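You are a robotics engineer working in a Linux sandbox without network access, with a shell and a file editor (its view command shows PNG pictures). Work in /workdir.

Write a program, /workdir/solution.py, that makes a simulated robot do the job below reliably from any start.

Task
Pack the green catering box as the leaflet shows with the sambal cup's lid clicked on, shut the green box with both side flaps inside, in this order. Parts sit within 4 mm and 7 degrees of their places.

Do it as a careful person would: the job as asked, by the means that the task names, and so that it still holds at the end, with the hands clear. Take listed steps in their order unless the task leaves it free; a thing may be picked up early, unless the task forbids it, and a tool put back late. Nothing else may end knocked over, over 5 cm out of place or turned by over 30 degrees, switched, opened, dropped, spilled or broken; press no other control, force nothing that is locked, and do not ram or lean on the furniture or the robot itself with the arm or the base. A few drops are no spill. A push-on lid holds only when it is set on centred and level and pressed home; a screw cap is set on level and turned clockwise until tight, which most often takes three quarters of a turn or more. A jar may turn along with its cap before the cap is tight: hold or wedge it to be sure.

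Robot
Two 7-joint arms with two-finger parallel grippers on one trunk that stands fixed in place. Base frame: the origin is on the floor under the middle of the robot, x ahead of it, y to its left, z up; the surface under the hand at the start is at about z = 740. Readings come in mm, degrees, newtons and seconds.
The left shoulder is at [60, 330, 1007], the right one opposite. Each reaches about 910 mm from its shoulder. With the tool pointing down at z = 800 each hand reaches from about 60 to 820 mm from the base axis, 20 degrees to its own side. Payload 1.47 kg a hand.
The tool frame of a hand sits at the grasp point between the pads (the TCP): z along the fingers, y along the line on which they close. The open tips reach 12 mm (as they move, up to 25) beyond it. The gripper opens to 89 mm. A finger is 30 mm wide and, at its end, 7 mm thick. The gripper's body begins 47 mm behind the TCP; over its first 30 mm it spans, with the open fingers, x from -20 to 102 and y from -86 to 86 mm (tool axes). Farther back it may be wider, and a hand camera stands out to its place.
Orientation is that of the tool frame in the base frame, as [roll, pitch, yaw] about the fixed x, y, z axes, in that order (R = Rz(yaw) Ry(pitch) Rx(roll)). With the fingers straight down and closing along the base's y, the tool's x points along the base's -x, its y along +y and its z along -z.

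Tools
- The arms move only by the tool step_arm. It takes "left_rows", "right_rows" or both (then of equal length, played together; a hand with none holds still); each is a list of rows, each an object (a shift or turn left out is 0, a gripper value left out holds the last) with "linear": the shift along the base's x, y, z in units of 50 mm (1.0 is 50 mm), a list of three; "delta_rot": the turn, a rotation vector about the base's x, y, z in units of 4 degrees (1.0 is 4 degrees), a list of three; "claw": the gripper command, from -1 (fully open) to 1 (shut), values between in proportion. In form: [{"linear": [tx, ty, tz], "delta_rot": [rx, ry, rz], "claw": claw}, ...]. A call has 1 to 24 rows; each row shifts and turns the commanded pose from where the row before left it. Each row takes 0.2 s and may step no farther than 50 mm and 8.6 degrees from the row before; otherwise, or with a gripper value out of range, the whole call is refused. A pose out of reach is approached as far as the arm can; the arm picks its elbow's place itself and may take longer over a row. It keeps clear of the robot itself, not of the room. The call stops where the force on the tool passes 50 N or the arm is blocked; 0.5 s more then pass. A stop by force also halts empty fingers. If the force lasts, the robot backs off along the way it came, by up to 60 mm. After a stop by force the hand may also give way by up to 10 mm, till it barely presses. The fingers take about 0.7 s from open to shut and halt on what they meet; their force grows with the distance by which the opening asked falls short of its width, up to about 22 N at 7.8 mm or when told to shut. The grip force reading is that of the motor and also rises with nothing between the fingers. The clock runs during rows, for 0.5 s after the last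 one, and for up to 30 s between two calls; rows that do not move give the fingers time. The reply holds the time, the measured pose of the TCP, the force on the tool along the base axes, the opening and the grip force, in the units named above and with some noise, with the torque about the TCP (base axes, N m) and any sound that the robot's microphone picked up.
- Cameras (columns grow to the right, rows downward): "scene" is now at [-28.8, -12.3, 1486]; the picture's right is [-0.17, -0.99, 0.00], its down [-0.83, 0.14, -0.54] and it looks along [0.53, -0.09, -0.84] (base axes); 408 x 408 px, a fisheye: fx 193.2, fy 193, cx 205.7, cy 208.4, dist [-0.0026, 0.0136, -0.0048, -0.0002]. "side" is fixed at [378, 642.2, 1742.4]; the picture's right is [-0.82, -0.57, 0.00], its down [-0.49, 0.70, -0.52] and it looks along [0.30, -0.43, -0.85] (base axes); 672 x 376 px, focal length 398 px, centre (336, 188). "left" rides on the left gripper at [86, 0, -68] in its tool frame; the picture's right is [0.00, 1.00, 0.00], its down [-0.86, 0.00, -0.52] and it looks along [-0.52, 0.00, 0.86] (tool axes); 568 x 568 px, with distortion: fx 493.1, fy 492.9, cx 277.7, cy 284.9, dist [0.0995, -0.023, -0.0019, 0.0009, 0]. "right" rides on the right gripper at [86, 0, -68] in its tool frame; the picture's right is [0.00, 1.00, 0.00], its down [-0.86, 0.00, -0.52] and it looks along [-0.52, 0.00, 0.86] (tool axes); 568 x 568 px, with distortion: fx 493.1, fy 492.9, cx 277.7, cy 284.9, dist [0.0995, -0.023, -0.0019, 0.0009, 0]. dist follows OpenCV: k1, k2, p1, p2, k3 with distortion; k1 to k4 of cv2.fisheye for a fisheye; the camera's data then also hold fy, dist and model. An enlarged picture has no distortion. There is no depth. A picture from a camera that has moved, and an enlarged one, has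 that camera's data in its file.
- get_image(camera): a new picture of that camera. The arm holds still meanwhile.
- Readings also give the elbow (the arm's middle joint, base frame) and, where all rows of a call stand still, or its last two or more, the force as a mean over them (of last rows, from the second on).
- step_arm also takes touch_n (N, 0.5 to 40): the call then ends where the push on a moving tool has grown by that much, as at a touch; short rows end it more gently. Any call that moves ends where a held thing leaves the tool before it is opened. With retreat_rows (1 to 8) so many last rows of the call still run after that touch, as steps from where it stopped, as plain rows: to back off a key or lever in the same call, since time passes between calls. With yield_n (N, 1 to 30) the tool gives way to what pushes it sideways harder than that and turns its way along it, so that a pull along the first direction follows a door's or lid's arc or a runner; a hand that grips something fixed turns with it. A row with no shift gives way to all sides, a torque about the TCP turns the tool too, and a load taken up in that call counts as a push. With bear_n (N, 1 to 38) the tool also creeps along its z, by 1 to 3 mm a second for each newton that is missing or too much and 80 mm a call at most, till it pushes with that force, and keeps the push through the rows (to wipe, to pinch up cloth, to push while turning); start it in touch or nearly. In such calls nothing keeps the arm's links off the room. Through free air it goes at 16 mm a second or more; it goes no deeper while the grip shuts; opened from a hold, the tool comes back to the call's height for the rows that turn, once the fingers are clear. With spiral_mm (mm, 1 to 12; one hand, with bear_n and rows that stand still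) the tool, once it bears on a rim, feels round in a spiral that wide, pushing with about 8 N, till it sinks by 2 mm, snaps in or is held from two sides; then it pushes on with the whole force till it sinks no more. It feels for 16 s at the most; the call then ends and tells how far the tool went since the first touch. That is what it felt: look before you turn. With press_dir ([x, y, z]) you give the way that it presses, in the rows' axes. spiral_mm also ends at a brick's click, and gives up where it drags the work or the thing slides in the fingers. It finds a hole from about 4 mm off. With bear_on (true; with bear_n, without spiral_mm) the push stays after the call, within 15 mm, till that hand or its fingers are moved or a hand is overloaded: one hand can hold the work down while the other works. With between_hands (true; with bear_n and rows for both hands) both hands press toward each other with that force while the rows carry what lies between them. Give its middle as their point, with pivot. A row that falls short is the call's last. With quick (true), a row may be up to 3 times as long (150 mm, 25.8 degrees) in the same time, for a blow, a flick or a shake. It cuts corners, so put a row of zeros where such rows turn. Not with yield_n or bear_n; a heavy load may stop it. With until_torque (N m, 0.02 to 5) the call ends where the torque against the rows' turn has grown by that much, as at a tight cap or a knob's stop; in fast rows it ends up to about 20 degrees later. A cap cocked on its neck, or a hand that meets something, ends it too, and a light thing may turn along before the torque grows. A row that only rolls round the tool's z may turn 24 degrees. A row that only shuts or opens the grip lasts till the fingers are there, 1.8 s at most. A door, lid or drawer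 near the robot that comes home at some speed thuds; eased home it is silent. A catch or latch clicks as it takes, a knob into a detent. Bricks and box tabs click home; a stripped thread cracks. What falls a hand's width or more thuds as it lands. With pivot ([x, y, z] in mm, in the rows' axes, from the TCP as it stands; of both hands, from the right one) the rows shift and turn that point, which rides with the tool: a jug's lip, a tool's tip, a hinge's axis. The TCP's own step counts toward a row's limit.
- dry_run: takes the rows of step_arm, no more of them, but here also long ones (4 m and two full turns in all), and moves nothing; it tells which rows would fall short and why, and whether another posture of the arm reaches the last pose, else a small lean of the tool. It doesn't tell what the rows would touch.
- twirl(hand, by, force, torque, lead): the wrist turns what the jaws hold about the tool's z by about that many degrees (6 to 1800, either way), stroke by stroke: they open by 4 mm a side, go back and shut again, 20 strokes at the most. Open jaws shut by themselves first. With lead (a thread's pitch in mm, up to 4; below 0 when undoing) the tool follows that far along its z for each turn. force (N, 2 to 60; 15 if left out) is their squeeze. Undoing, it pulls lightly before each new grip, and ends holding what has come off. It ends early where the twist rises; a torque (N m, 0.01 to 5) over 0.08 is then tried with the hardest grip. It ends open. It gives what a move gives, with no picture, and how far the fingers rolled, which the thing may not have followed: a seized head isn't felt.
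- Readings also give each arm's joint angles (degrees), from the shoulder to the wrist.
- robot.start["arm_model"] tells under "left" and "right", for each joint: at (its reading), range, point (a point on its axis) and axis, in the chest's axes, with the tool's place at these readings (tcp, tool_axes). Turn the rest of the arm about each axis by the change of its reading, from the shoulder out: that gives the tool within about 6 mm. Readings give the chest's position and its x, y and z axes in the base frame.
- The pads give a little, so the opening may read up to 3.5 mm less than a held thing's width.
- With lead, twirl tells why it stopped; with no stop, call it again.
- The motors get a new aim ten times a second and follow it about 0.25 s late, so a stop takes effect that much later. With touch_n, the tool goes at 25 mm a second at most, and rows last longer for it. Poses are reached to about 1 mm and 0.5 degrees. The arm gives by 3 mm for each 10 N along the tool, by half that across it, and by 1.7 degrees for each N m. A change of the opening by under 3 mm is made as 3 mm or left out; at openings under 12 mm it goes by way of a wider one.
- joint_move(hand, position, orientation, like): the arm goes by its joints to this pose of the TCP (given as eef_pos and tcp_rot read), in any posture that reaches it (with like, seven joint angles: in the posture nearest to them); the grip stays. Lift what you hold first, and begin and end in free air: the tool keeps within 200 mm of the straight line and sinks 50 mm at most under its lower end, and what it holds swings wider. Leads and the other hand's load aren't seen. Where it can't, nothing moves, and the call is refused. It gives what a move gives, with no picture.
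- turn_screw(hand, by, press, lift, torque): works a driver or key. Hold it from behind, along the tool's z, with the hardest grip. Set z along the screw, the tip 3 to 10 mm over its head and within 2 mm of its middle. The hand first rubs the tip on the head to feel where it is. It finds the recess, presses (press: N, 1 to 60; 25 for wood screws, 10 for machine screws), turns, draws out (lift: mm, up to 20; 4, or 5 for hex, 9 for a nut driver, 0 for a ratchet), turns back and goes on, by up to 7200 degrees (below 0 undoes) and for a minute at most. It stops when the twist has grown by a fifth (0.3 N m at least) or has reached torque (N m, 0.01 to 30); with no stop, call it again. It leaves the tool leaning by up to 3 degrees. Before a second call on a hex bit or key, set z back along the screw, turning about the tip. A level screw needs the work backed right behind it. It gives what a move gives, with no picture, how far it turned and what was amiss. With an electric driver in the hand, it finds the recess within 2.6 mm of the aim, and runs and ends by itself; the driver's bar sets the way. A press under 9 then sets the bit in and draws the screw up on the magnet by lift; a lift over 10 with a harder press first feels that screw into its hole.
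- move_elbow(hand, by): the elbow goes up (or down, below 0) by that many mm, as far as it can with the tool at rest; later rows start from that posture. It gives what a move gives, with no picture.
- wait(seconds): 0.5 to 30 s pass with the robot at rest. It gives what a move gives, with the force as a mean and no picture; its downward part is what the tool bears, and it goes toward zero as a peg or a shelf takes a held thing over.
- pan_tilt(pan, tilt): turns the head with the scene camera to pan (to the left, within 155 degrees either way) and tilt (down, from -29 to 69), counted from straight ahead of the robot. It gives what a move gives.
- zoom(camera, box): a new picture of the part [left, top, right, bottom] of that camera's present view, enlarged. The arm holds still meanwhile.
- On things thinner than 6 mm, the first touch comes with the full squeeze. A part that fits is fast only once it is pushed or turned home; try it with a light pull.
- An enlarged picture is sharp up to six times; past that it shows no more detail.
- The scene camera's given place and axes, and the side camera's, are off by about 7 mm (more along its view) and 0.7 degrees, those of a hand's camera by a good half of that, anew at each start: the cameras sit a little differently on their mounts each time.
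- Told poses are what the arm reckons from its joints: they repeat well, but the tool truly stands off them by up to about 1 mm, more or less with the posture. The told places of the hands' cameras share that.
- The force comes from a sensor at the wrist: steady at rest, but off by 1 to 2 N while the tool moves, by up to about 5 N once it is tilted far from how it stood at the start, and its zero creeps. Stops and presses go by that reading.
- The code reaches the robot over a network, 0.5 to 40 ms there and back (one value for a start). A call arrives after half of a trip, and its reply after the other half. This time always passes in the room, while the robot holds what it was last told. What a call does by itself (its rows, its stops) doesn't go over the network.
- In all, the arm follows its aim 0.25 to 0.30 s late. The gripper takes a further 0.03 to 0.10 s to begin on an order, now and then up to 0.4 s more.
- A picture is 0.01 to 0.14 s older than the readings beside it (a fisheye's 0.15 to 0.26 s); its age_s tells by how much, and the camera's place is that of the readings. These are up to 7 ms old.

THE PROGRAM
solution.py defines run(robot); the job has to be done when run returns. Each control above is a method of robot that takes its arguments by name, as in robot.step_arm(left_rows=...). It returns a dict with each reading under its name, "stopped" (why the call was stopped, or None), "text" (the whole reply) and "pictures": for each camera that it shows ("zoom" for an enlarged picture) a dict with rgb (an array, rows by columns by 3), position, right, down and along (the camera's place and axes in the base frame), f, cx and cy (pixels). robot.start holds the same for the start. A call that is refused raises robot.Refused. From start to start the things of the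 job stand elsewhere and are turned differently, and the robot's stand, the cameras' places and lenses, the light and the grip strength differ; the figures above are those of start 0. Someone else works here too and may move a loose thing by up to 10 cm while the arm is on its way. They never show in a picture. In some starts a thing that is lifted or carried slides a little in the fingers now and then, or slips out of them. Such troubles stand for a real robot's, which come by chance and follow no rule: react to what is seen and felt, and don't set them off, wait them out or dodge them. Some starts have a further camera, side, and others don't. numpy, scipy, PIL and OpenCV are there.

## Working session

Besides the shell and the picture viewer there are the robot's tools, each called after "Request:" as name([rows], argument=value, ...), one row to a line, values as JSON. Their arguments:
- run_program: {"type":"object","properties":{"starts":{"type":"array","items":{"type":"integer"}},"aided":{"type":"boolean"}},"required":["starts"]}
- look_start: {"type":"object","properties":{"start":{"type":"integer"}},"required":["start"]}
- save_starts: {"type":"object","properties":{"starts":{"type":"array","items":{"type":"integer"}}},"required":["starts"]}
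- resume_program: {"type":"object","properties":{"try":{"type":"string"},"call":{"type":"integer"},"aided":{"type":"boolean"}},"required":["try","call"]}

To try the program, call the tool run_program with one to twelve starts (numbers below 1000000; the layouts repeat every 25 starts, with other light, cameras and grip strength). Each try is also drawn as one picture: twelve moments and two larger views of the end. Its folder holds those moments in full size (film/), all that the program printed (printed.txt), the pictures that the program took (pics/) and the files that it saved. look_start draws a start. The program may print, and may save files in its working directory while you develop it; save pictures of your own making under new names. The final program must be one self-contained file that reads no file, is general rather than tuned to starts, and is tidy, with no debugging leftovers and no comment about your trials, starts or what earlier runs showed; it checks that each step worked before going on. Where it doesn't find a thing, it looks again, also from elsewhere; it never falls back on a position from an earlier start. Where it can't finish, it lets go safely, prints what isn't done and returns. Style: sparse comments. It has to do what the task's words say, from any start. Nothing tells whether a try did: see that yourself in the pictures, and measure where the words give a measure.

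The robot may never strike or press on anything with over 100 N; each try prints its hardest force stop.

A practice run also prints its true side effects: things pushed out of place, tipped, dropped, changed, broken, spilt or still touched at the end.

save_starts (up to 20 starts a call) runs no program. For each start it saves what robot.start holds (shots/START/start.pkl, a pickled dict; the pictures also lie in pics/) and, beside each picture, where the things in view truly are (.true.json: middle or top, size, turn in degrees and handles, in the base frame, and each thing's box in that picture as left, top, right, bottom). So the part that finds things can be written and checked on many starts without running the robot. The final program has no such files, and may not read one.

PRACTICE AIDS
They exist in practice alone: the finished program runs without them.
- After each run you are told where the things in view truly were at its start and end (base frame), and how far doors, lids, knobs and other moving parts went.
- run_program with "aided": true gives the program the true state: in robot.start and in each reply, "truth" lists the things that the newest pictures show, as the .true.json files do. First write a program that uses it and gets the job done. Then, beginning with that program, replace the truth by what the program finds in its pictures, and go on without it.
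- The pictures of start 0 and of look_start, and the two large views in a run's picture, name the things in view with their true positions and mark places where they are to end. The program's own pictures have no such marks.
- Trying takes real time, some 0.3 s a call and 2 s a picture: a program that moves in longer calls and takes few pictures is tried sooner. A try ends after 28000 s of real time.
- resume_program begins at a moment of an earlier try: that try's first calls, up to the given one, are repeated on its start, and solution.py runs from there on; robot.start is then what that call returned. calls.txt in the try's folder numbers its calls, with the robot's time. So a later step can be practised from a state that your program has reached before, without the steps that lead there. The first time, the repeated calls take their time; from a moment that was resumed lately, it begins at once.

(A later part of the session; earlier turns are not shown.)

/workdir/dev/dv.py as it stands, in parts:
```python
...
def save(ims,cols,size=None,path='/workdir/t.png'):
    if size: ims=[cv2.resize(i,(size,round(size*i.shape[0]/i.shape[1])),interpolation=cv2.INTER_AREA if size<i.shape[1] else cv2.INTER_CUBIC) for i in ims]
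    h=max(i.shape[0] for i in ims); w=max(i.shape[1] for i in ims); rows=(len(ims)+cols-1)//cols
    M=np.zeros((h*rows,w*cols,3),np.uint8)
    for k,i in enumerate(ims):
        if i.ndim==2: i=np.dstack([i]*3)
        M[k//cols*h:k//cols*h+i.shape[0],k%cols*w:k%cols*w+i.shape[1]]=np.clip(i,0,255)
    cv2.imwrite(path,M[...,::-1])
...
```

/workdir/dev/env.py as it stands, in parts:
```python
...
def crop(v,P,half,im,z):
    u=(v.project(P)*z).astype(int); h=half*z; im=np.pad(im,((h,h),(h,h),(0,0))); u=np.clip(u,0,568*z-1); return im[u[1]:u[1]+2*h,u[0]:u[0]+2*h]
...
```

```bash
cd /workdir && sed -n 1,420p src/g_job.py
```

```text
# ---------------------------------------------------------------- the job

SEEN = 0.5
HOLLOW_SEEN = 0.14
TRIES = 8
PATIENCE = 2400
SLIPPED = 'left the tool'
NEAR_VIEWS = slice(2, 6)


class Job:
    def __init__(self, robot):
        self.rig, self.scene = Rig(robot), Scene()
        self.arms, self.eyes = self.rig.arms, Eyes(self.rig, self.scene)
        self.overview, self.lost = [], []

    # ------------------------------------------------------------ getting about

    def obstacles(self, arm):
        return self.scene.obstacles() + carried(arm.other.pose, hand_blocks(OPEN) + arm.other.burden)

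    def follow(self, paths, **options):
        """Plays the arms' paths. Where a load is said to have slipped but is still there, it goes on."""
        while True:
            stopped = self.rig.play({arm: np.array([arm.pose, *poses]) for arm, poses in paths.items()}, **options)
            if not stopped or SLIPPED not in stopped:
                return stopped
            for arm in paths:
                self.check_load(arm)
            row = np.argmin(sum(np.array([apart(pose, arm.pose) + 4 * norm(turn_between(pose, arm.pose)) for pose in poses])
                                for arm, poses in paths.items()))
            paths = {arm: poses[row:] for arm, poses in paths.items()}

    def step(self, arm, *stops, step=40.0, **options):
        self.unhindered(self.follow({arm: arm.path([arm.pose, *stops], step)[1:]}, **options))

    def unhindered(self, stopped):
        if stopped:
            raise Trouble(stopped)

    def settle(self, arm, goal):
        for _ in range(3):
            if apart(arm.pose, goal) > 0.45:
                self.step(arm, goal)

    def swing(self, arm, goal):
        self.unhindered(arm.swing(goal, arm.solve(goal)[0][0]))

    def straighten(self, arm):
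        """Turns the elbow back upright, in steps so small that the tool stays where it is."""
        pose, joints = arm.pose, arm.read('joint angles')[None]
        for swivel in np.linspace(joints[0, 2], 0, int(abs(joints[0, 2]) + 17) // 13)[1:]:
            joints[0, 2] = swivel
            joints = arm.converge(joints, pose[None], 10)[0]
            if arm.swing(pose, joints[0]):
                self.check_load(arm)

    def lead(self, arm, *stops):
        """Goes through the stops in straight lines, with the elbow kept up."""
        poses = arm.path([arm.pose, *stops], 28 if arm.load else 40)[1:]
        while len(poses):
            self.straighten(arm)
            rows = arm.steady_rows(poses)
            self.unhindered(self.follow({arm: poses[:rows]}))
            poses = poses[rows:]
        self.straighten(arm)

    def travel(self, arm, *goals, alone=True):
        """Goes to the first of the goals that can be reached: with a load low and level, without one by the joints."""
        if alone:
            self.park(arm.other)
        obstacles, body = self.obstacles(arm), hand_blocks(arm.width) + arm.burden
        for (margin, spare), goal in itertools.product(((10, 0), (4, -4)), np.array(goals)[arm.solve(goals)[1]][:4]):
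            if not arm.load and can_swing(arm, goal, obstacles):
                return self.swing(arm, goal)
            stops = route(arm, arm.pose, goal, body, obstacles, self.scene.at.get('box', shift(450)) if arm.load else None, margin, spare)
            if stops and arm.load:
                return self.lead(arm, *stops)
            while stops:
                k = next((k for k in reversed(range(len(stops))) if can_swing(arm, stops[k], obstacles)), None)
                self.lead(arm, stops[0]) if k is None else self.swing(arm, stops[k])
                stops = stops[(k or 0) + 1:]
            if stops is not None:
                return None
        if arm.load or not alone or apart(arm.pose, arm.rest) < 20:
            if arm.pose[2, 3] > TABLE + 330 or not arm.solve(raised(arm.pose, 40), -25)[1][0]:
                raise Trouble(f'the {arm.name} hand has no free way')
            self.step(arm, raised(arm.pose, 40), step=20, touch_n=5)
            return self.travel(arm, *goals, alone=alone)
        self.park(arm)
        return self.travel(arm, *goals)

    def park(self, arm):
        if apart(arm.pose, arm.rest) > 20:
            self.travel(arm, arm.rest, alone=False)

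    def back_off(self, arm):
        height = TABLE + HOVER + 45 - arm.pose[2, 3]
        if height > 5:
            self.step(arm, raised(arm.pose, height), step=20)

    def creep(self, arm, depth, idle, done, steps=25):
        """Goes down by depth a step, or up, without dragging sideways, until done(force) holds."""
        start = arm.pose
        for _ in range(steps):
            force = arm.force - idle
            if done(force[2]):
                return True
            self.step(arm, shift(*0.1 * force[:2], arm.pose[2, 3] - start[2, 3] - depth) @ start)
        return False

    # ------------------------------------------------------------ looking

    def middle(self, name):
        return middle(name, self.scene.at[name])

    def look(self, arm, point, distance=300, slant=0, turn=0, screens=()):
        """A picture of a point from about that side, past the screens if that can be done."""
        tries = itertools.product((0, 50, 110), (0, 8, -8, 16, -16, 26, -26, -45), (0, 25, -25, 50, -50, 80, -80))
        poses = np.array([viewpoint(point, distance + d, arm.azimuth(point) + turn + t, slant + s)
                          for d, s, t in sorted(tries, key=lambda k: k[0] / 4 + 2 * abs(k[1]) + abs(k[2]) / 3)])
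        obstacles = self.scene.obstacles()
        poses = [pose for pose in poses[arm.solve(poses, SPARE, obstacles)[1]] if clearance(carried(pose, hand_blocks(OPEN)), obstacles, 40) > 30]
        if not poses:
            raise OutOfSight(f'the {arm.name} camera cannot get there')
        self.travel(arm, *sorted(poses, key=lambda pose: hidden(screens, np.array([point]), (pose @ MOUNT)[:3, 3])[0]))
        if arm.width < OPEN - 5:
            arm.grip(OPEN)
        return self.eyes.snap(arm)

    def survey(self):
        """Looks over the table, the far side first: that draws the elbows in, away from the wall."""
        left, right = self.arms
        views = self.overview = []
        stations = [(arm, viewpoint([x, arm.side * y, TABLE], 500, 0, slant))
                    for x, y, slant in ((690, 280, 3), (590, 280, 12), (420, 250, 0)) for arm in self.arms]
        for arm, pose in stations + [(left, viewpoint([450, 0, TABLE], 500, -30)), (right, viewpoint([720, 0, TABLE], 480, 25, 5))]:
            if len(views) >= len(stations):
                self.swing(arm.other, arm.other.rest)
            self.swing(arm, pose)
            views.append(self.eyes.snap(arm))
        self.eyes.balance(views)
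        self.eyes.calibrate(views[NEAR_VIEWS], {})
        for _ in range(2):
            for name in THINGS:
                if name not in self.scene.at:
                    self.accept(name, self.eyes.search(name, views)[0], 0.6)
            self.eyes.calibrate(views[NEAR_VIEWS], {name: views for name in self.scene.at if name != 'rice'})
        for name in THINGS:
            if name not in self.scene.at:
                self.hunt(name, np.array([560, 0, TABLE]))
        self.scene.dishes = [block((-72, 72), (-72, 72), (-4, 8), self.scene.at[name]) for name in FOODS]
        self.rig.wall = min(NEAREST_WALL, *(pose[1, 3] - 110 for pose in self.scene.at.values()))

    def free_arm(self, point):
        """The empty hand that is best placed to look at a point."""
        return min(self.arms, key=lambda arm: 1e4 * bool(arm.load) - arm.side * point[1] + 0.15 * norm(arm.pose[:3, 3] - point))

    def hunt(self, name, around):
        """Looks for a thing from ever more places, beginning at around."""
        spots = [np.array([x, y, TABLE]) for x in (400, 570, 740) for y in range(-450, 451, 180)]
        spots.sort(key=lambda spot: norm(spot - around))
        views, allowed, best = [], np.ones(GRID.shape[:2], bool), NO_FIT
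        screens = carried(self.scene.at['box'], self.scene.shape('box')) if name != 'box' and 'box' in self.scene.at else []
        for spot, slant in [(around, 25), (around, 0)] + list(zip(spots, itertools.cycle((0, 25)))):
            with contextlib.suppress(Trouble):
                views.append(self.look(self.free_arm(spot), [*spot[:2], TABLE + 15], 420, slant, 0, screens))
            if len(views) < 2:
                continue
            near = norm(GRID - around[:2]) < 90 * len(views)
            fit = self.eyes.search(name, views, [np.eye(4)] + LYING.get(name, []) * (name == 'cup'), allowed=allowed & near)[0]
            if fit.agreement > 0.2 or len(views) == 2:
                point = middle(name, fit.pose) if fit.agreement > 0.2 else around
                allowed &= norm(GRID - point[:2]) > 25
                best = max(best, self.examine(name, point, screens), key=lambda fit: fit.agreement)
            if self.accept(name, best, 0.65 - 0.01 * len(views), hinges=name == 'box'):
                return
        raise Trouble(f'the {name} was not found')

    def examine(self, name, point, screens):
        """Looks closely, from several sides, at what may be the thing."""
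        arm, views = self.free_arm(point), []
        for slant, turn in ((35, -80), (38, 0), (35, 80), (0, 0)):
            with contextlib.suppress(Trouble):
                views.append(self.look(arm, point, 460 if name == 'box' else 240 + SIZE[name][0] / 2, slant, turn, screens))
        fit = self.eyes.locate_box(views, point) if name == 'box' else self.eyes.locate(name, views, point)
        if fit.agreement < 0.4:
            return fit
        if name == 'cap' and max(self.eyes.hollow_up(views, fit.pose), default=0) > HOLLOW_SEEN:
            return fit._replace(pose=fit.pose @ shift(z=10) @ ry(180))
        return fit._replace(pose=self.eyes.top_side(name, views, fit.pose))

    def accept(self, name, fit, enough=SEEN, hinges=False):
        if fit.agreement > enough:
            self.scene.move(name, fit.pose)
            self.scene.hinges = fit.hinges if hinges else self.scene.hinges
            self.lost = [other for other in self.lost if other != name]
        return fit.agreement > enough

    def update(self, name, views, *bounds, enough=SEEN):
        """Corrects the belief about a thing; False if the views do not show it there."""
        return self.accept(name, self.eyes.fit(name, views, self.scene.at[name], *bounds), enough)

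    def miss(self, name, complaint='is not where it was'):
        self.lost.append(name)
        return Trouble(f'the {name} {complaint}')

    def register(self, view):
        """Brings the box and all that is in it into line with a near view."""
        return self.accept('box', self.eyes.fit('box', [view], self.scene.at['box'], NEARBY, riders=self.scene.contents()), 0.35)

    def look_into_box(self):
        point = self.middle('box') - (20, 0, 0)
        arm = min(self.arms, key=lambda arm: 1e4 * bool(arm.load) + norm(arm.pose[:3, 3] - point))
        return [self.look(arm, point, 280, slant, turn * arm.side) for slant, turn in ((20, -25), (0, 30))]

    def inspect(self):
        """Takes stock of the box and of what is in it."""
        views, at = self.look_into_box(), self.scene.at
        if not self.update('box', views):
            raise self.miss('box')
        for view in views:
            view.tool = at['box'] @ inv(self.eyes.fit('box', [view], at['box'], NEARBY).pose) @ view.tool
        contents = self.scene.contents()
        for name in contents:
            if name == 'liner' and len(contents) > 1:
                self.update(name, views, NEARBY, (8 if len(contents) == 2 else 5, 5, 3, 3), enough=0.3)
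            elif not (name == 'cup' and self.scene.capped or self.update(name, views)):
                self.lost.append(name)

    def look_round_box(self):
        """Finds how the box stands and how far its lid and flaps are turned."""
        first = self.free_arm(self.middle('box'))
        views = [self.look(arm, self.middle('box'), 380, 0, turn) for arm in (first, first.other) for turn in (-70, 0, 70)]
        if not self.accept('box', self.eyes.fit_box(views, self.scene.at['box']), hinges=True):
            raise self.miss('box')
        return views

    # ------------------------------------------------------------ handling

    def check_load(self, arm, view=None):
        """Makes sure that what a hand should hold is still in it."""
        if not arm.load:
            return
        name, pose = arm.load.name, arm.pose @ arm.load.pose
        if name not in FOODS:
            held = arm.width > (arm.load.way.grip.width + 2 * arm.load.way.grip.squeeze) / 3
        elif name == 'tofu' and arm.read('finger_force') < 0.8:
            held = self.eyes.fit(name, [view or self.eyes.snap(arm)], pose, BETWEEN_PADS, axes=arm.pose).agreement > 0.2
        else:
            held = arm.read('finger_force') >= 0.8
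        if not held:
            arm.load = None
            self.scene.fallen.add(name)
            self.scene.move(name, raised(level(pose), TABLE - pose[2, 3]))
            if self.scene.inside(name) and apart(self.scene.at[name], self.scene.target(name)) < 35:
                self.scene.move(name, self.scene.target(name))
            raise self.miss(name, 'slipped out of the fingers')

    def close_on(self, arm, name, grip):
        """Shuts the fingers on a thing, on food no harder than it needs; False if it is not between them."""
        arm.grip(grip.squeeze)
        if name not in FOODS:
            return (grip.width + 2 * grip.squeeze) / 3 < arm.width < grip.width + 3
        for _ in range(8):
            force, gentle = arm.read('finger_force'), name == 'tofu' and arm.width < min(grip.squeeze - 1, 40)
            self.rig.call('wait', seconds=0.5)
            if (force + arm.read('finger_force')) / 2 > (0.8 if gentle else 2):
                return abs(arm.width - grip.width) < 5
            if arm.width < grip.width - 3:
                break
            if arm.grip(arm.width - 2):  # food that has shifted between the pads is taken anew, not squeezed harder
                arm.grip(grip.approach)
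                arm.grip(grip.squeeze)
        return False

    def take(self, name, way):
        """Grips a thing where it lies."""
        arm, hold, at = way.arm, way.turn @ way.grasp, self.scene.at
        inside, before = self.scene.inside(name), at[name]

        def see(views):
            if inside:
                self.register(views[0])
            if not self.update(name, views, enough=0.35 if name in self.scene.fallen else SEEN) or apart(before, at[name]) > 10:
                raise self.miss(name)

        def glance():
            fit = self.eyes.fit(name, [self.eyes.snap(arm)], at[name], NEARBY)
            if fit.shown > 0.15 and fit.agreement < 0.25:
                raise self.miss(name)

        views = []
        with contextlib.suppress(OutOfSight):
            if not inside:
                slant = 25 if tilt_of(at[name] @ hold) < 165 else 0
                views.append(self.look(arm, self.middle(name), 400 if name == 'box' else 300, slant, 0, self.scene.blocks(name)))
                see(views)
                if name in TOPS and name not in self.scene.fallen and self.eyes.patterns.get(name) is None:
                    self.eyes.patterns[name] = self.eyes.pattern(name, views[0], at[name])
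        arm.grip(way.grip.approach)
        self.scene.failed.append(at[name] @ hold)
        self.travel(arm, hover(at[name], hold, way.out))
        see([self.eyes.snap(arm)] + (views if name == 'box' or tilt_of(at[name] @ hold) < 140 else []))
        goal = at[name] @ hold
        self.step(arm, shift(*45 * way.out) @ goal)
        try:
            if name != 'box':
                glance()
            stopped = self.follow({arm: arm.path([arm.pose, goal], 10)[1:]}, touch_n=5)
            if apart(arm.pose, goal) > 7:
                raise Trouble(f'the fingers cannot get to the {name}')
            self.settle(arm, raised(goal, 2 if stopped else 0))
            if name not in ('box', 'liner'):
                glance()
            if not self.close_on(arm, name, way.grip):
                arm.grip(way.grip.approach)
                raise self.miss(name, 'is not between the fingers')
        except Trouble:
            self.lost.append(name)
            self.step(arm, hover(at[name], hold, way.out), step=20)
            raise
        self.scene.failed.pop()
        origin = at.pop(name) @ way.turn
        arm.load = Load(name, inv(arm.pose) @ origin, self.scene.shape(name), origin, way)

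    def box_stands(self, watcher):
        """Whether the resting hand sees the box where it is believed to be."""
        view = self.eyes.snap(watcher)
        fit = self.eyes.fit('box', [view], self.scene.at['box'])
        return fit.agreement > SEEN and apart(fit.pose, self.scene.at['box']) < 8

    def aim(self, arm, spot):
        """The tool's pose for letting go of the load: in its place, or else at a spot on the table."""
        name = arm.load.name
        return (self.scene.target(name) @ GRIP[name].drop if spot is None else raised(spot, 1)) @ inv(arm.load.pose)

    def sight(self, arm, spot, anew=True):
        """Looks at the load in the fingers, and past it at its place."""
        view, name, pose = self.eyes.snap(arm), arm.load.name, arm.load.pose
        self.check_load(arm, view)
        if name == 'cap' or name in FOODS:
            fit = self.eyes.fit(name, [view], view.tool @ pose, BETWEEN_PADS if name == 'cap' else ALONG_PADS, axes=view.tool)
            if fit.agreement > SEEN:
                arm.load = arm.load._replace(pose=inv(view.tool) @ fit.pose)
        if spot is None and anew and (name == 'liner' or not self.register(view)) and not self.box_stands(arm.other):
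            raise self.miss('box')
        return view

    def lift(self, arm):
        grasp = inv(arm.load.pose)
        if arm.pose[2, 3] < hover(arm.load.origin, grasp)[2, 3]:
            aside = way_out(self.scene, arm)
            if aside is not None:
                self.step(arm, raised(arm.pose, 5), aside @ raised(arm.pose, 5), step=10)
                arm.load = arm.load._replace(origin=aside @ arm.load.origin)
            self.step(arm, hover(arm.pose @ arm.load.pose, grasp, arm.load.way.out), step=20)
        self.check_load(arm)

    def bring(self, arm, spot):
        """Lifts the load and carries it to just above its goal."""
        self.lift(arm)
        name, above = arm.load.name, hover(self.aim(arm, spot) @ arm.load.pose, inv(arm.load.pose))
        capping = name == 'cap' and spot is None and not self.scene.clicked
        aside = [shift(*(-d * unit(above[:3, 0] * (1, 1, 0)))) @ above for d in (40, 25)]
        self.travel(arm, *(aside if capping and tilt_of(above) < 165 else []), above)
        view = self.sight(arm, spot)
        if capping and not self.update('cup', [view], NEARBY, enough=0.4):
            raise self.miss('cup')
        low = raised(self.aim(arm, spot), 20)
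        self.step(arm, hover(low @ arm.load.pose, inv(arm.load.pose)), low, step=20)
        if name != 'liner' and spot is None:
            self.sight(arm, spot, not capping)
        self.settle(arm, raised(self.aim(arm, spot), 20))

    def put(self, arm, spot=None):
        """Sets the load down in its place, or else at a spot on the table, and lets go."""
        name, grip, goal = arm.load.name, arm.load.way.grip, self.aim(arm, spot)
        if name == 'cap' and spot is None and not self.scene.clicked:
            self.click(arm, goal)
        else:
            self.lower(arm, goal, spot is None)
        self.scene.move(name, self.scene.target(name) if spot is None else spot)
        arm.grip(grip.release if spot is None else max(grip.approach, min(grip.release + 10, OPEN)))
        arm.load = None
        self.step(arm, arm.pose @ shift(z=-12), raised(arm.pose @ shift(z=-12), HOVER - 12), step=20)

    def lower(self, arm, goal, in_box):
        """Brings the load down to goal; where it lands on a divider, or a finger on the rim, it tries a little to the side."""
        across = unit(goal[:3, 1] * (1, 1, 0))
        inward = across * np.sign(across @ (self.scene.at['box'] - goal)[:3, 3]) if in_box else across
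        stopped = None
        for aside, short in ((0, 4), (1.5, 4), (-1.5, 4), (3, 4), (0, 8)) if in_box else ((0, 20),):
            target = shift(*aside * inward) @ goal
            if stopped:
                self.step(arm, raised(arm.pose, 6), raised(target, arm.pose[2, 3] + 6 - goal[2, 3]))
            stopped = self.follow({arm: arm.path([arm.pose, target], 10)[1:]}, touch_n=5)
            if apart(arm.pose, target) < short:
                return
        raise Trouble(stopped or f'the {arm.load.name} cannot be brought down there')

    def click(self, arm, goal):
        """Hooks the tilted cap over the cup's rim, draws the cup in under it, levels it and presses it home."""
        def held(frame, x, z, tilt=12):
            return frame @ shift(x + 20, 0, z) @ ry(tilt) @ shift(-20) @ inv(frame) @ goal

        def merit(frame):
            gap = room_for_hand(held(frame, 4.5, 1), arm.width, self.scene.obstacles('cup'))
            return 3 * min(gap, 2) + 50 * arm.solve(held(frame, 4.5, 1))[1][0] - frame[:2, 0] @ offset

        offset, seat = self.scene.remedy('cup')[0], shift(*(goal @ arm.load.pose)[:3, 3])
        frame = max((seat @ rz(bearing(goal[:3, 1]) + turn) for turn in (90, -90)), key=merit)
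        self.step(arm, held(frame, 4.5, 14), held(frame, 4.5, 6), step=10)
        idle = arm.force
        if not self.creep(arm, 1, idle, lambda force: force > 1.2, 12):
            raise Trouble('the cap does not meet the cup')
        z = arm.pose[2, 3] - held(frame, 4.5, 0)[2, 3] + 1.5
        self.step(arm, held(frame, 4.5, z))
```

```bash
cd /workdir && cat /tmp/chk.py; cat src/b_arm.py; cat dev/tofu_calls.py
```

```text
import numpy as np
D={
143:((433,0,-90),(431,0,-90),(450,57,90),(390,55,90),(466,-31,-90),(407,1),(407,-42,91),(406,-73,-90)),
144:((430,37,-90),(427,38,-90),(445,95,91),(386,91,94),(463,7,-92),(403,38),(404,-5,91),(403,-36,91)),
145:((432,-34,-105),(432,-36,-106),(463,14,75),(407,29,75),(456,-74,-102),(408,-28),(396,-69,75),(389,-99,75)),
146:((462,34,-90),(461,34,-90),(478,91,92),(420,90,89),(496,4,-89),(437,35),(436,-8,-88),(437,-40,-90)),
147:((433,2,-90),(433,1,-90),(451,58,91),(391,58,91),(467,-29,-91),(408,2),(408,-40,-89),(407,-72,-89)),
148:((398,0,-90),(397,0,-91),(415,55,90),(357,57,90),(431,-31,-90),(373,0),(373,-42,-89),(372,-73,90)),
149:((396,-2,-89),(395,-2,-90),(413,55,-89),(354,53,90),(430,-33,-87),(371,-2),(372,-44,-89),(372,-75,-92)),
150:((399,0,-90),(398,-1,-91),(416,56,89),(360,55,89),(432,-31,-90),(375,1),(374,-43,-89),(372,-73,-90)),
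151:((465,35,-90),(465,35,-90),(482,91,91),(424,90,90),(499,5,-89),(441,34),(440,-8,-88),(440,-37,-89)),
152:((368,0,-89),(367,1,-89),(384,58,93),(326,56,91),(403,-30,-88),(342,0),(343,-42,-87),(344,-72,-89)),
153:((461,-2,-74),(461,-4,-74),(463,57,-76),(407,39,105),(503,-25,-75),(438,-10),(450,-51,-72),(457,-81,-75)),
154:((399,0,-90),(399,-1,-91),(418,56,89),(358,54,87),(433,-31,-91),(374,0),(374,-41,-90),(373,-73,-92))}
P=dict(liner=(0,0),rice=(-55.8,17.7),cuc=(-55.6,-40.8),drum=(30.9,33.5),cup=(0.4,-24.5),tofu=(42.4,-25),temp=(72.8,-25))
for s,v in D.items():
    out=[]
    for ref in (0,1):
        b=v[ref]; a=np.radians(b[2]); R=np.array([[np.cos(a),np.sin(a)],[-np.sin(a),np.cos(a)]])
        e={n:(np.linalg.norm(R@(np.array(t[:2])-b[:2])-p), abs((t[2]-b[2]+90)%180-90) if len(t)>2 else 0) for (n,p),t in zip(P.items(),v[1:])}
        w=max(e,key=lambda n:e[n][0]); out.append(f"{'box liner'.split()[ref]}: worst {w} {e[w][0]:.1f} mm, turn {max(x[1] for x in e.values()):.0f}")
    print(s,*out,sep=' | ')


# ---------------------------------------------------------------- the arms

Load = collections.namedtuple('Load', 'name pose shape origin way')


class Arm:
    def __init__(self, rig, name):
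        self.rig, self.name = rig, name
        self.side = 1 if name == 'left' else -1
        model, chest = rig.state['arm_model'][name], np.array(rig.state['chest position'])
        self.zero, self.limits = np.array(model['at']), np.array(model['range'])
        self.pivots, self.axes = np.array(model['point']) + chest, unit(np.array(model['axis']))
        self.tool = shift(*(model['tcp'] + chest))
        self.tool[:3, :3] = np.array(model['tool_axes']).T
        self.mount = self.told_mount = inv(self.pose) @ camera_pose(rig.state['pictures'][name])
        self.grey = np.full(3, 128, np.float32)
        self.rest = viewpoint([430, 0, 790], 590, 90 * self.side, -44)
        self.other = self.load = None

    def read(self, key):
        return np.array(self.rig.state[f'{self.name}_{key}'], float)

    @property
    def pose(self):
        pose = shift(*self.read('eef_pos'))
        pose[:3, :3] = Rotation.from_euler('xyz', self.read('tcp_rot'), degrees=True).as_matrix()
        return pose

    @property
    def width(self):
        return float(self.read('grip_width'))

    @property
    def force(self):
        return self.read('contact_force')

    @property
    def burden(self):
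        return carried(self.load.pose, self.load.shape) if self.load else []

    def azimuth(self, point):
        return bearing(np.asarray(point)[..., :2] - self.pivots[0, :2])

    def twist(self, pose):
        """The camera's heading, counted from the way the arm points."""
        return wrap(bearing(pose[..., :3, 1]) + 90 - self.azimuth(pose[..., :3, 3]))

    def forward(self, joints):
        """The tool's poses, and a point on each joint's axis and its direction."""
        turn, offset = np.eye(3)[None], np.zeros((len(joints), 3))
        points, axes = [], []
        for angle, pivot, axis in zip((joints - self.zero).T, self.pivots, self.axes):
            points.append(turn @ pivot + offset)
            axes.append(np.broadcast_to(turn @ axis, offset.shape))
            turn = turn @ Rotation.from_rotvec(np.outer(angle, axis), degrees=True).as_matrix()
            offset = points[-1] - turn @ pivot
        poses = np.tile(np.eye(4), (len(joints), 1, 1))
        poses[:, :3, :3], poses[:, :3, 3] = turn, offset
        return poses @ self.tool, np.stack(points, 1), np.stack(axes, 1)

    def leeway(self, poses, points, obstacles):
        """How far the arm stays from the wall on the right, from the other shoulder and from the tall things ahead."""
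        hand = poses[:, 1] @ np.array([(111, 0, -80, 1), (0, 70, -60, 1), (0, -70, -60, 1)]).T - 10
        tall = [(middle, half) for middle, half in obstacles if middle[2, 3] > TABLE + 70 and middle[0, 3] > 200]
        gaps = [points[:, 2:, 1] - (90, 90, 75, 75, 60) - self.rig.wall, hand - self.rig.wall,
                norm(points[:, 4:] - self.other.pivots[0]) - 220]
        gaps += [distances(spots, tall) - 66 for spots in np.linspace(points[:, 4], points[:, 3], 6)[:3] if tall]
        return np.hstack(gaps).min(1)

    def converge(self, joints, poses, rounds, swivel=False):
        """Moves joint angles by the least that reaches the poses; the third joint only if it may swivel."""
        for _ in range(rounds):
            reached, points, axes = self.forward(joints)
            error = np.hstack([(poses - reached)[:, :3, 3], 250 * np.radians(turn_between(reached, poses))])
            jac = np.concatenate([np.cross(axes, reached[:, None, :3, 3] - points), 250 * axes], -1)
            jac[:, 2] *= swivel
            step = np.linalg.solve(jac.transpose(0, 2, 1) @ jac + 100 * np.eye(6), error[..., None])
            step = np.degrees(jac @ step)[..., 0]
            joints = joints + step * np.minimum(1, 25 / (np.abs(step).max(1, keepdims=True) + 1e-9))
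            joints[:, 3] = np.maximum(joints[:, 3], 30)
        return joints, points, norm(error)

    def solve(self, poses, spare=0.0, obstacles=()):
        """Joint angles with the elbow up, and whether each pose is within easy reach."""
        poses = np.asarray(poses).reshape(-1, 4, 4)
        joints = np.tile([0.0, 10, 0, 100, 0, 70, 0], (len(poses), 1))
        joints[:, 0], joints[:, 6] = -self.side * self.azimuth(poses[:, :3, 3]), self.side * self.twist(poses)
        joints, points, error = self.converge(joints, poses, 18)
        room = np.c_[joints - self.limits[:, 0] - 6, self.limits[:, 1] - joints - 6, 159 - joints[:, 3],
                     joints[:, 3] - 32, joints[:, 5] - 9, self.leeway(poses, points, obstacles) / 2 + 2]
        return joints, (error < 1) & (room.min(1) > spare)

    def steady_rows(self, poses):
        """How many of the poses the arm can follow before its elbow has drifted aside."""
        joints = self.read('joint angles')[None]
        for row, pose in enumerate(poses):
            joints = self.converge(joints, pose[None], 3, swivel=True)[0]
            if abs(joints[0, 2]) > 22:
                return max(row, 1)
        return len(poses)

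    def glide(self, a, b, share):
        """Poses between a and b that keep the wrist off its stop."""
        heading = [self.twist(p) + self.azimuth(p[:3, 3]) for p in (a, b)]
        first = rz(-heading[0]) @ a
        tilt = turn_between(first, rz(-heading[1]) @ b)
        poses = np.array([rz(heading[0] + s * (heading[1] - heading[0])) @ spin(s * tilt) @ first for s in share])
        poses[:, :3, 3] = a[:3, 3] + np.outer(share, b[:3, 3] - a[:3, 3])
        return poses

    def path(self, stops, step=40.0, turn=8.0):
        """One pose a row, from the first stop through the others, resting for a row at each corner."""
        poses = [stops[0]]
        for a, b in zip(stops, stops[1:]):
            probe = self.glide(a, b, np.linspace(0, 1, 5))
            angle = norm(turn_between(probe[:-1], probe[1:])).max() * 4
            rows = max(1, int(np.ceil(max(norm(b[:3, 3] - a[:3, 3]) / step, angle / turn))))
            poses += [*self.glide(a, b, np.arange(1, rows + 1) / rows), b]
        return np.array(poses[:-1])

    def grip(self, width):
        return self.rig.call('step_arm', **{f'{self.name}_rows': [{'claw': float(np.clip(1 - 2 * width / OPEN, -1, 1))}]})['stopped']

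    def swing(self, pose, joints):
        """Goes to a pose in free air by the joints."""
        angles = Rotation.from_matrix(pose[:3, :3]).as_euler('xyz', degrees=True)
        return self.rig.call('joint_move', hand=self.name, position=pose[:3, 3].tolist(), orientation=angles.tolist(),
                             like=joints.tolist())['stopped']


class Rig:
    def __init__(self, robot):
        self.robot, self.state, self.heard, self.wall = robot, dict(robot.start), '', NEAREST_WALL
        self.arms = self.left, self.right = Arm(self, 'left'), Arm(self, 'right')
        self.left.other, self.right.other = self.right, self.left

    def call(self, tool, **arguments):
        try:
            reply = getattr(self.robot, tool)(**arguments)
        except self.robot.Refused as refusal:
            raise Trouble(f'{tool} was refused: {refusal}')
        self.state.update(reply)
        self.heard += str(reply.get('heard', ''))
        return reply

    def play(self, paths, **options):
        """Runs the arms' paths together and lets them come to rest; returns why they stopped early, if they did."""
        steps = np.array([np.r_[np.c_[np.diff(poses[:, :3, 3], axis=0) / 50, turn_between(poses[:-1], poses[1:]) / 4], np.zeros((2, 6))]
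                          for poses in paths.values()])
        parts = (np.maximum(norm(steps[..., :3]), norm(steps[..., 3:]) / 2.1).max(0) + 1).astype(int)
        steps = np.repeat(steps / parts[:, None], parts, 1)
        for first in range(0, parts.sum(), 24):
            rows = {f'{arm.name}_rows': [{'linear': row[:3].tolist(), 'delta_rot': row[3:].tolist()} for row in some]
                    for arm, some in zip(paths, steps[:, first:first + 24])}
            stopped = self.call('step_arm', **rows, **options)['stopped']
            if stopped:
                return stopped
        return None


def viewpoint(target, distance, heading, slant=0.0):
    """The tool pose whose camera faces target: from straight above, or slanted toward heading."""
    return shift(*target) @ rz(heading) @ ry(-slant) @ rz(-90) @ rx(180) @ shift(z=-distance) @ inv(MOUNT)
import sys,re
for d in sys.argv[1:]:
    t0=0; out=[]
    for l in open(d+'/calls.txt'):
        c=l.split(); out.append((c[3][0],float(c[1])-t0,int(c[0]))); t0=float(c[1])
    s=''.join(o[0] for o in out)
    print(d[5:],*[f"[{out[m.start()][2]}] "+' '.join(f"{k}{t:.1f}" for k,t,n in out[m.start()+1:m.end()] if k!='w') for m in re.finditer(r'gsw(s+w)+',s)],sep=' | ')
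```

```bash
cd /workdir && sed -n 420,800p src/g_job.py
```

```text
        self.step(arm, held(frame, 4.5, z))
        self.unhindered(self.follow({arm: [held(frame, x, z) for x in np.linspace(4.5, -0.3, 5)[1:]]
                                     + [held(frame, -0.3 - k / 2, z - k / 2, 12 - 12 * k) for k in np.linspace(0, 1, 6)]}))
        if arm.force[2] - idle[2] > 1.5:
            raise Trouble('the cap does not go over the rim')
        self.settle(arm, shift(*offset, z - 0.5) @ goal)
        self.press_home(arm, idle, 19)

    def press_home(self, arm, idle, most):
        self.rig.heard = ''
        self.creep(arm, 1.5, idle, lambda force: force > most or 'snap' in self.rig.heard)
        self.creep(arm, -2, idle, lambda force: force < 2.5)
        self.scene.clicked = 'snap' in self.rig.heard

    def plan(self, name, goal):
        if name in ('box', 'liner') or self.scene.stands(name):
            return best_transfer(self.arms, self.scene, name, goal) or best_transfer(self.arms, self.scene, name, goal, 3)
        return None

    def move(self, name, way, spot):
        self.take(name, way)
        self.bring(way.arm, spot)
        self.put(way.arm, spot)

    def carry(self, name, spot=None):
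        """Takes a thing to its place, or else to a spot on the table; if need be, by way of other spots."""
        goal = self.scene.target(name) if spot is None else spot
        for _ in range(5):
            way = self.plan(name, goal)
            if way:
                return self.move(name, way, spot)
            if not (self.set_aside(name, goal) or self.rescue(name) or self.uncover(name)):
                break
        raise self.miss(name, 'is out of reach')

    def set_aside(self, name, goal=None, reserved=()):
        """Puts a thing on a free spot, from where it can go to its goal; False if there is none."""
        found = []
        if name in ('box', 'liner') or self.scene.stands(name) and can_pick(self.arms, self.scene, name):
            for spot in side_spots(self.scene, name, reserved)[:150]:
                way = best_transfer(self.arms, self.scene, name, spot)
                onward = way and (goal is None or best_transfer(self.arms, self.scene.after(name, spot), name, goal))
                if onward:
                    found.append((way.cost + (goal is not None and onward.cost) + 2 * len(found), len(found), way, spot))
                    if min(found)[0] < 15 + 6 * len(found):
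                        break
        if found:
            self.move(name, *min(found)[2:])
        return bool(found)

    def rescue(self, name):
        """Gets a thing that has tipped over, or lies in a tight place, upright onto the free table; False if it cannot."""
        plan = righting(self.arms, self.scene, name)
        if plan:
            (self.move if len(plan) == 2 else self.turn_over)(name, *plan)
            self.hunt(name, self.middle(name))
        return bool(plan)

    def uncover(self, name):
        """Draws the box away from a thing that lies too close to it to be gripped; False if that is of no use."""
        close = name != 'box' and not self.scene.inside(name) and apart(self.scene.at[name], self.scene.at['box']) < 280
        drawn = close and (self.drag_box(lambda scene: scene.stands(name) and can_pick(self.arms, scene, name))
                           or self.drag_box(lambda scene: righting(self.arms, scene, name)))
        if drawn:
            self.hunt(name, self.middle(name))
        return drawn

    def drag_box(self, wanted):
        plan = drag_plan(self.arms, self.scene, wanted)
        if plan:
            (way, spot), arm = plan, plan[0].arm
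            self.take('box', way)
            hold, self.scene.at['box'], arm.load = arm.load.pose, arm.load.origin, None
            try:
                self.step(arm, spot @ inv(hold), step=6)
            finally:
                self.scene.move('box', shift(*(arm.pose @ hold)[:2, 3], TABLE) @ rz(yaw_of(arm.pose @ hold)))
                arm.grip(way.grip.approach)
                self.back_off(arm)
            self.look_round_box()
        return bool(plan)

    def turn_over(self, name, first, passed, second, spot):
        """One hand holds the thing out, and the other takes it from the far side and sets it down."""
        giver, taker = first.arm, second.arm
        self.take(name, first)
        self.lift(giver)
        for pose in passed:
            self.travel(giver, hover(pose, first.grasp))
        self.check_load(giver)
        goal = giver.pose @ giver.load.pose @ second.grasp
        taker.grip(second.grip.approach)
        self.travel(taker, goal @ shift(z=-70), alone=False)
        try:
            self.step(taker, goal, step=10, touch_n=5)
            if not self.close_on(taker, name, second.grip):
                raise Trouble(f'the {name} did not go from hand to hand')
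            giver.load, taker.load = None, giver.load._replace(pose=inv(second.grasp), origin=spot, way=second)
        finally:
            empty = taker if giver.load else giver
            empty.grip(second.grip.approach)
            self.step(empty, empty.pose @ shift(z=-70), step=20)
        self.bring(taker, spot)
        self.put(taker, spot)

    def nudge(self, name):
        """Takes a thing that is nearly in its place, and shifts it there."""
        ways = transfers(self.arms, self.scene, name, self.scene.target(name), 1)
        if ways:
            self.take(name, ways[0])
            self.settle(ways[0].arm, raised(self.aim(ways[0].arm, None), 1.5))
            self.put(ways[0].arm)
        return bool(ways)

    def rest_fingers(self, name):
        """Brings the shut fingers down to just above a thing in the box. Returns the arm, if one can."""
        way = finger_rest(self.arms, self.scene, name)
        if not way:
            return None
        arm, pose = way
        arm.grip(0)
        self.travel(arm, raised(pose, TABLE + HOVER + 10 - pose[2, 3] + tip(0)))
        if not self.follow({arm: arm.path([arm.pose, raised(pose, 5)], 10)[1:]}, touch_n=2):
            self.settle(arm, raised(pose, 5))
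        return arm

    def lift_fingers(self, arm):
        self.step(arm, raised(arm.pose, 6), raised(arm.pose, 60), step=20)

    def slide(self, name):
        """Rests the shut fingers lightly on a thing in the box, and draws it to its place."""
        arm = self.rest_fingers(name)
        if arm:
            if self.creep(arm, 0.9, arm.force, lambda force: force > (1.2 if name == 'tofu' else 2), 14):
                (offset, turn), centre = self.scene.remedy(name), shift(*self.middle(name))
                self.unhindered(self.follow({arm: [shift(*k * offset) @ centre @ rz(k * turn) @ inv(centre) @ arm.pose
                                                   for k in np.linspace(0, 1, 6)[1:]]}))
            self.lift_fingers(arm)
        return bool(arm)

    def press_cap(self):
        """Presses on the middle of a cap that lies on the cup but has not clicked."""
        arm = self.rest_fingers('cap')
        if arm:
            self.press_home(arm, arm.force, 30)
            self.lift_fingers(arm)

    def insist(self, action):
        """Repeats an action until it works, taking stock anew after each mishap."""
        for attempt in range(TRIES):
            try:
                if attempt:
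                    self.recover()
                return action()
            except Trouble as trouble:
                if attempt == TRIES - 1 or self.rig.state['time'] > PATIENCE:
                    raise
                print(f'Trying again: {trouble}')

    def unload(self, arm):
        """Puts a load back where it came from, or else sets it down on whatever lies below."""
        with contextlib.suppress(Trouble):
            if arm.load and arm.load.way.out is UP:
                self.bring(arm, arm.load.origin)
                self.put(arm, arm.load.origin)
        if arm.load:
            name, pose, grip = arm.load.name, arm.pose @ arm.load.pose, arm.load.way.grip
            self.follow({arm: arm.path([arm.pose, raised(arm.pose, TABLE - pose[2, 3])], 15)[1:]}, touch_n=3)
            self.scene.move(name, arm.pose @ arm.load.pose)
            self.lost.append(name)
            arm.grip(grip.approach)
            arm.load = None
            self.back_off(arm)

    def recover(self):
        for arm in self.arms:
            self.back_off(arm)
        for arm in self.arms:
            self.unload(arm)
        for name in sorted(set(self.lost), key=lambda name: (name != 'box', self.lost.index(name))):
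            self.hunt(name, self.middle(name))
        if self.scene.contents() and self.scene.hinges[0] > 85 and max(self.scene.hinges[1:]) < 20:
            self.inspect()
        if self.lost:
            raise Trouble(f'the {self.lost[0]} is not where it was')

    # ------------------------------------------------------------ the steps

    def set_box(self):
        """Stands the box where both hands can shut it."""
        choices = []
        for spot, in_way in itertools.islice(box_spots(self.arms, self.scene), 5):
            if spot is self.scene.at['box'] or transfers(self.arms, self.scene, 'box', spot, enough=1) or in_way:
                hard = 0 if in_way else hard_things(self.arms, self.scene, spot)
                choices.append((hard + 1.5 * len(in_way), len(choices), spot, in_way))
                if not hard:
                    break
        if not choices:
            raise Trouble('there is no room for the box')
        spot, in_way = min(choices)[2:]
        stays = spot is self.scene.at['box']
        for name in in_way:
            if not self.set_aside(name, reserved=box_room(spot, self.scene.hinges[0])):
                self.rescue(name)
                raise Trouble(f'the {name} is in the way of the box')
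        if not stays:
            self.carry('box', spot)

    def measure_box(self):
        """Looks at the box from all round with both hands, which also tells better how their cameras sit."""
        lid, views = self.scene.hinges[0], self.look_round_box()
        if self.scene.hinges[0] > lid + 6:
            self.set_box()
            views = self.look_round_box()
        still = [name for name in ('liner', 'cap', 'cup', 'tofu', 'drumstick')
                 if self.eyes.fit(name, self.overview, self.scene.at[name], NEARBY).agreement > SEEN]
        self.eyes.calibrate(views + self.overview[NEAR_VIEWS], {'box': views, **{name: self.overview for name in still}})

    def correct(self, name):
        """Sets right a thing that sits off its place in the box; False if there is nothing to be done."""
        shifted, turned = self.scene.error(name)
        if name == 'liner':
            return self.scene.contents() == [name] and (shifted > 1.6 or turned > 1.2) and self.nudge(name)
        if name in FOODS and turned > 4.5 and self.nudge(name):
            return True
        offset, turn = self.scene.remedy(name)
        return name != 'cup' and (norm(offset) > 1.7 or abs(turn) > 3.5) and self.slide(name)

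    def pack(self, name):
        """Puts a thing in its place, and sees that all in the box sits well."""
        due = ORDER[:ORDER.index(name) + 1]
        for thing in due:
            if not self.scene.packed(thing):
                self.carry(thing)
                self.inspect()
                if thing == 'cap' and self.scene.capped and not self.scene.clicked:
                    self.press_cap()
                    self.inspect()
        for attempt in range(4):
            for thing in due:
                if thing in self.lost or not self.scene.packed(thing):
                    raise Trouble(f'the {thing} is not in its place')
            if attempt == 3 or not [thing for thing in due if self.correct(thing)]:
                break
            self.inspect()

    def fold_flap(self, arm):
        """Straddles a flap with the fingers and turns it in."""
        scene, hinge = self.scene, 1 + (arm.side < 0)
        box, lid, fold = scene.at['box'], scene.hinges[0], scene.hinges[hinge]
        arm.grip(34)
        self.travel(arm, *(box @ fork(-arm.side, lid, fold, 34, back, out=out) for back, out in ((70, 0), (35, 45))), alone=False)
        fit = self.eyes.fit('box', [self.eyes.snap(arm)], box, NEARBY)
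        if fit.shown > 0.15 and fit.agreement < 0.3:
            raise self.miss('box')
        self.step(arm, box @ fork(-arm.side, lid, fold, 34), step=20, touch_n=4)
        arm.grip(7)
        self.unhindered(self.follow({arm: [box @ fork(-arm.side, lid, f) for f in np.linspace(fold, FOLDED, 15)]}))
        scene.hinges[hinge] = FOLDED

    def tuck_in(self):
        """Folds both flaps and lowers the lid until they are inside the box."""
        (left, right), box, lid = self.arms, self.scene.at['box'], self.scene.hinges[0]
        for arm in self.arms:
            self.park(arm)
        try:
            self.fold_flap(left)
            left.grip(12)
            self.step(left, box @ fork(-1, lid, FOLDED, 12, aside=4.25))
            self.fold_flap(right)
            idle = right.force
            right.grip(0)
            if right.read('finger_force') < 10:
                right.grip(12)
                right.grip(0)
            if right.width < 0.15 or not self.creep(right, 1, idle, lambda force: force > 5, 8):
                raise Trouble('the flap is not between the fingers')
            angle, lower = lid, 0.0
            for angles in np.linspace(lid, HALF_SHUT, 21)[1:].reshape(5, 4):  # the pinching hand keeps the box down on the table
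                sunk = (box @ fork(1, angle, FOLDED))[2, 3] - right.pose[2, 3] + lower
                self.unhindered(self.follow({left: [box @ fork(-1, a, FOLDED, 12, aside=4.25) for a in angles],
                                             right: [raised(box, -sunk) @ fork(1, a, FOLDED) for a in angles]}))
                self.scene.hinges[0] = angle = angles[-1]
                lower = np.clip((6 + idle[2] - right.force[2]) / 3, -1.5, 1.5)
        finally:
            self.unfork()

    def unfork(self):
        """Draws both hands off the flaps."""
        box, lid = self.scene.at['box'], self.scene.hinges[0]
        for arm in self.arms:
            if apart(arm.pose, arm.rest) > 20 and arm.width < 14:
                arm.grip(14)
        self.scene.hinges[1:] = np.minimum(self.scene.hinges[1:], 92 if lid < ALMOST_IN else SPRUNG)
        for arm in self.arms:
            if apart(arm.pose, arm.rest) > 20:
                clear = arm.pose @ shift(z=-80)
                self.step(arm, clear, *[box @ lid_frame(a) @ inv(box @ lid_frame(lid)) @ clear
                                        for a in np.linspace(lid, max(lid, 85), 3)[1:]], step=20)
                self.park(arm)

    def meet_lid(self, start, end):
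        """Brings the shut fingers up to the lid; returns the arm and its way along the lid's arc."""
        box, fingers = self.scene.at['box'], pinch((0, 15.5 * np.sign(start - end), 0), 90, 0, 0)
        way = [box @ shift(*apply(lid_frame(a), (0, -125, 0))) @ fingers for a in np.linspace(start, end, 18)]
        arm = max(self.arms[::-1], key=lambda arm: arm.solve(way, SPARE)[1].sum())
        arm.grip(0)
        self.travel(arm, way[0])
        return arm, way[1:]

    def bend_lid(self, angle):
        """Pushes the lid about upright; from behind a little too far, since it springs back."""
        lid = self.scene.hinges[0]
        arm, way = self.meet_lid(*((lid + 22, angle - 10) if lid > angle else (lid - 22, angle)))
        self.unhindered(self.follow({arm: way + way[:10:-1]}))
        self.scene.hinges[0] = angle
        self.step(arm, raised(arm.pose, 70))

    def press_lid(self):
        arm, way = self.meet_lid(70, 2)
        idle = arm.force
        self.unhindered(self.follow({arm: way}))
        self.creep(arm, 1.5, idle, lambda force: force > 3, 8)
        self.scene.hinges[:] = 0, 97, 97
        self.back_off(arm)

    def tucked(self):
        """Whether the lid is well down, and a look past each end of the box shows no flap outside."""
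        box, lid = self.scene.at['box'], self.scene.hinges[0]
        for arm in self.arms if lid < ALMOST_IN else ():
            spots = apply(box @ flap_frame(-arm.side, lid, SPRUNG), corners((-20 * arm.side, -32 * arm.side), (-25, -45, -65), (0,)))
            view = self.look(arm, spots.mean(0))
            eye = view.camera[:3, 3]
            clear = ~hidden(carried(box, box_blocks(lid, FOLDED, FOLDED)), 2 * spots - eye, eye)
            if (likeness('box', view.colour(view.project(spots)))[clear] > 0.5).sum() > 2:
                return False
        return lid < ALMOST_IN

    def shut(self):
        scene = self.scene
        self.look_round_box()
        if not can_fork(self.arms, scene.at['box'], LID_AT_REST) and scene.hinges[0] >= 85:
            self.drag_box(lambda then: True)
        lid = scene.hinges[0]
        if 55 < lid < 85 and not self.tucked() or lid > LID_AT_REST and not can_fork(self.arms, scene.at['box'], lid):
            self.bend_lid(100)
            self.look_round_box()
        if scene.hinges[0] >= 85:
            self.tuck_in()
            self.look_round_box()
        if not self.tucked():
            raise Trouble('the flaps are not both inside')
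        self.press_lid()
        self.look_round_box()
        if scene.hinges[0] > 4:
            raise Trouble('the lid stands open')

    def withdraw(self):
        """Lets go of whatever is held, and takes both hands clear."""
        for action, arm in itertools.product((self.back_off, self.unload, self.park), self.arms):
            with contextlib.suppress(Trouble):
                action(arm)


def run(robot):
    job = Job(robot)
    steps = {'find the things': job.survey, 'stand the box ready': job.set_box, 'measure the box': job.measure_box,
             **{f'pack the {name}': functools.partial(job.pack, name) for name in ORDER}, 'shut the box': job.shut}
    try:
        for title in list(steps):
            job.insist(steps[title])
            del steps[title]
        print('The box is packed and shut.')
    except Trouble as trouble:
        print(f'Giving up: {trouble}. Not done: {", ".join(steps)}.')
    job.withdraw()
```

```bash
cd /workdir && python3 dev/tofu_calls.py runs/069_start* runs/070_start*; ls runs/070_start163; cat runs/070_start163/printed.txt; grep -n "GRIP\b" -A14 src/c_things.py | head -60
```

```text
069_start143 | [313] s1.0 s1.1
069_start144 | [268] s1.0 s0.7
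069_start145 | [310] s1.0 s0.9
069_start146 | [324] s1.0 s0.7 | [361] s1.0 s1.2
069_start147 | [345] s1.0 s0.7
069_start148 | [277] s0.9 s1.3
069_start149 | [259] s1.1 s0.7
069_start150 | [272] s1.0 s1.4
069_start151 | [294] s1.0 s0.9
069_start152 | [340] s1.2 s1.4 s1.0 s0.9 s1.2
069_start153 | [283] s0.9 s1.2 s1.0 s0.9 s0.7
069_start154 | [300] s1.0 s1.0
070_start155 | [393] s1.0 s1.5 s1.0
070_start156 | [375] s1.0 s1.4 s0.9 s1.0 s1.3
070_start157 | [321] s0.9 s1.3
070_start158 | [279] s1.0 s0.7
070_start159 | [262] s1.0 s1.0
070_start160 | [573] s1.2 s1.3 s0.9 s1.0 s1.3
070_start161 | [270] s1.0 s1.0
070_start162 | [315] s1.4 s1.3
070_start163 | [277] s1.1 s1.4 s0.9 s0.9 s1.3 s1.3 s1.0 s0.9 s0.7 s0.7
070_start164 | [262] s1.0 s0.8
070_start165 | [265] s1.0 s1.3
070_start167 | [299] s1.0 s0.9
calls.txt
film
film.png
pics
printed.txt
solution.py
Trying again: the liner is not where it was
The box is packed and shut.
167:GRIP = {'box': Grip(0.4, 24, 0, 14, shift(0, 0, 0.5)),
168-        'liner': Grip(2, 18, 0, 12, shift(0, 0, 0.5)),
169-        'rice': Grip(52, 72, 50, 57, shift(0, 1, 8)),
170-        'drumstick': Grip(39, 60, 36.5, 43, shift(1, -2, 14) @ rz(-2)),
171-        'cup': Grip(39.6, 60, 36, 45, shift(-0.8, 0, 0.5)),
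172-        'cap': Grip(44.6, 62, 37, 49, shift(0, 0, 0.5)),
173-        'tofu': Grip(23.5, 44, 25.8, 28, shift(0, 0, 10)),
174-        'tempeh': Grip(20, 40, 17.5, 23.5, shift(0, 0, 10)),
175-        'cucumber': Grip(24.8, 44, 22.5, 28, shift(0, 1.5, 14))}
176-LEANS = (0, 12, 20, 26, 32, 38, -12, -20)
177-HOVER = 72.0
178-
179-
180-@functools.cache
181-def grasps(name):
--
195:    poses = [pinch(point, h, lean, GRIP[name].width, depth, roll) for point, h, depth, roll in ways for lean in LEANS]
196-    return np.array(poses), np.array([abs(lean) + 12 * (lean < 0) + 0.1 * norm(w[0][:2]) for w in ways for lean in LEANS])
197-
198-
199-def fork(side, angle, fold, width=7.0, back=0.0, aside=0.0, out=0.0):
200-    """The tool's pose, in the box's frame, when the fingers straddle a flap from above."""
201-    return (flap_frame(side, angle, fold) @ shift((30 + out) * side, -74 - back, -aside) @ rx(-90) @ rz(90 + 90 * side)
202-            @ shift(z=-tip(width)))
```

```bash
cd /workdir && python3 - <<'E'
from PIL import Image, ImageDraw
import glob
fs=sorted(glob.glob('runs/070_start*/film.png'))
M=Image.new('RGB',(4*400,3*400))
for i,f in enumerate(fs):
    im=Image.open(f).convert('RGB').crop((760,600,1160,1000)); ImageDraw.Draw(im).text((5,5),f.split('/')[1],fill=(255,0,0))
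    M.paste(im,((i%4)*400,(i//4)*400))
M.save('end070.png'); print(len(fs))
E
```

```text
12
```

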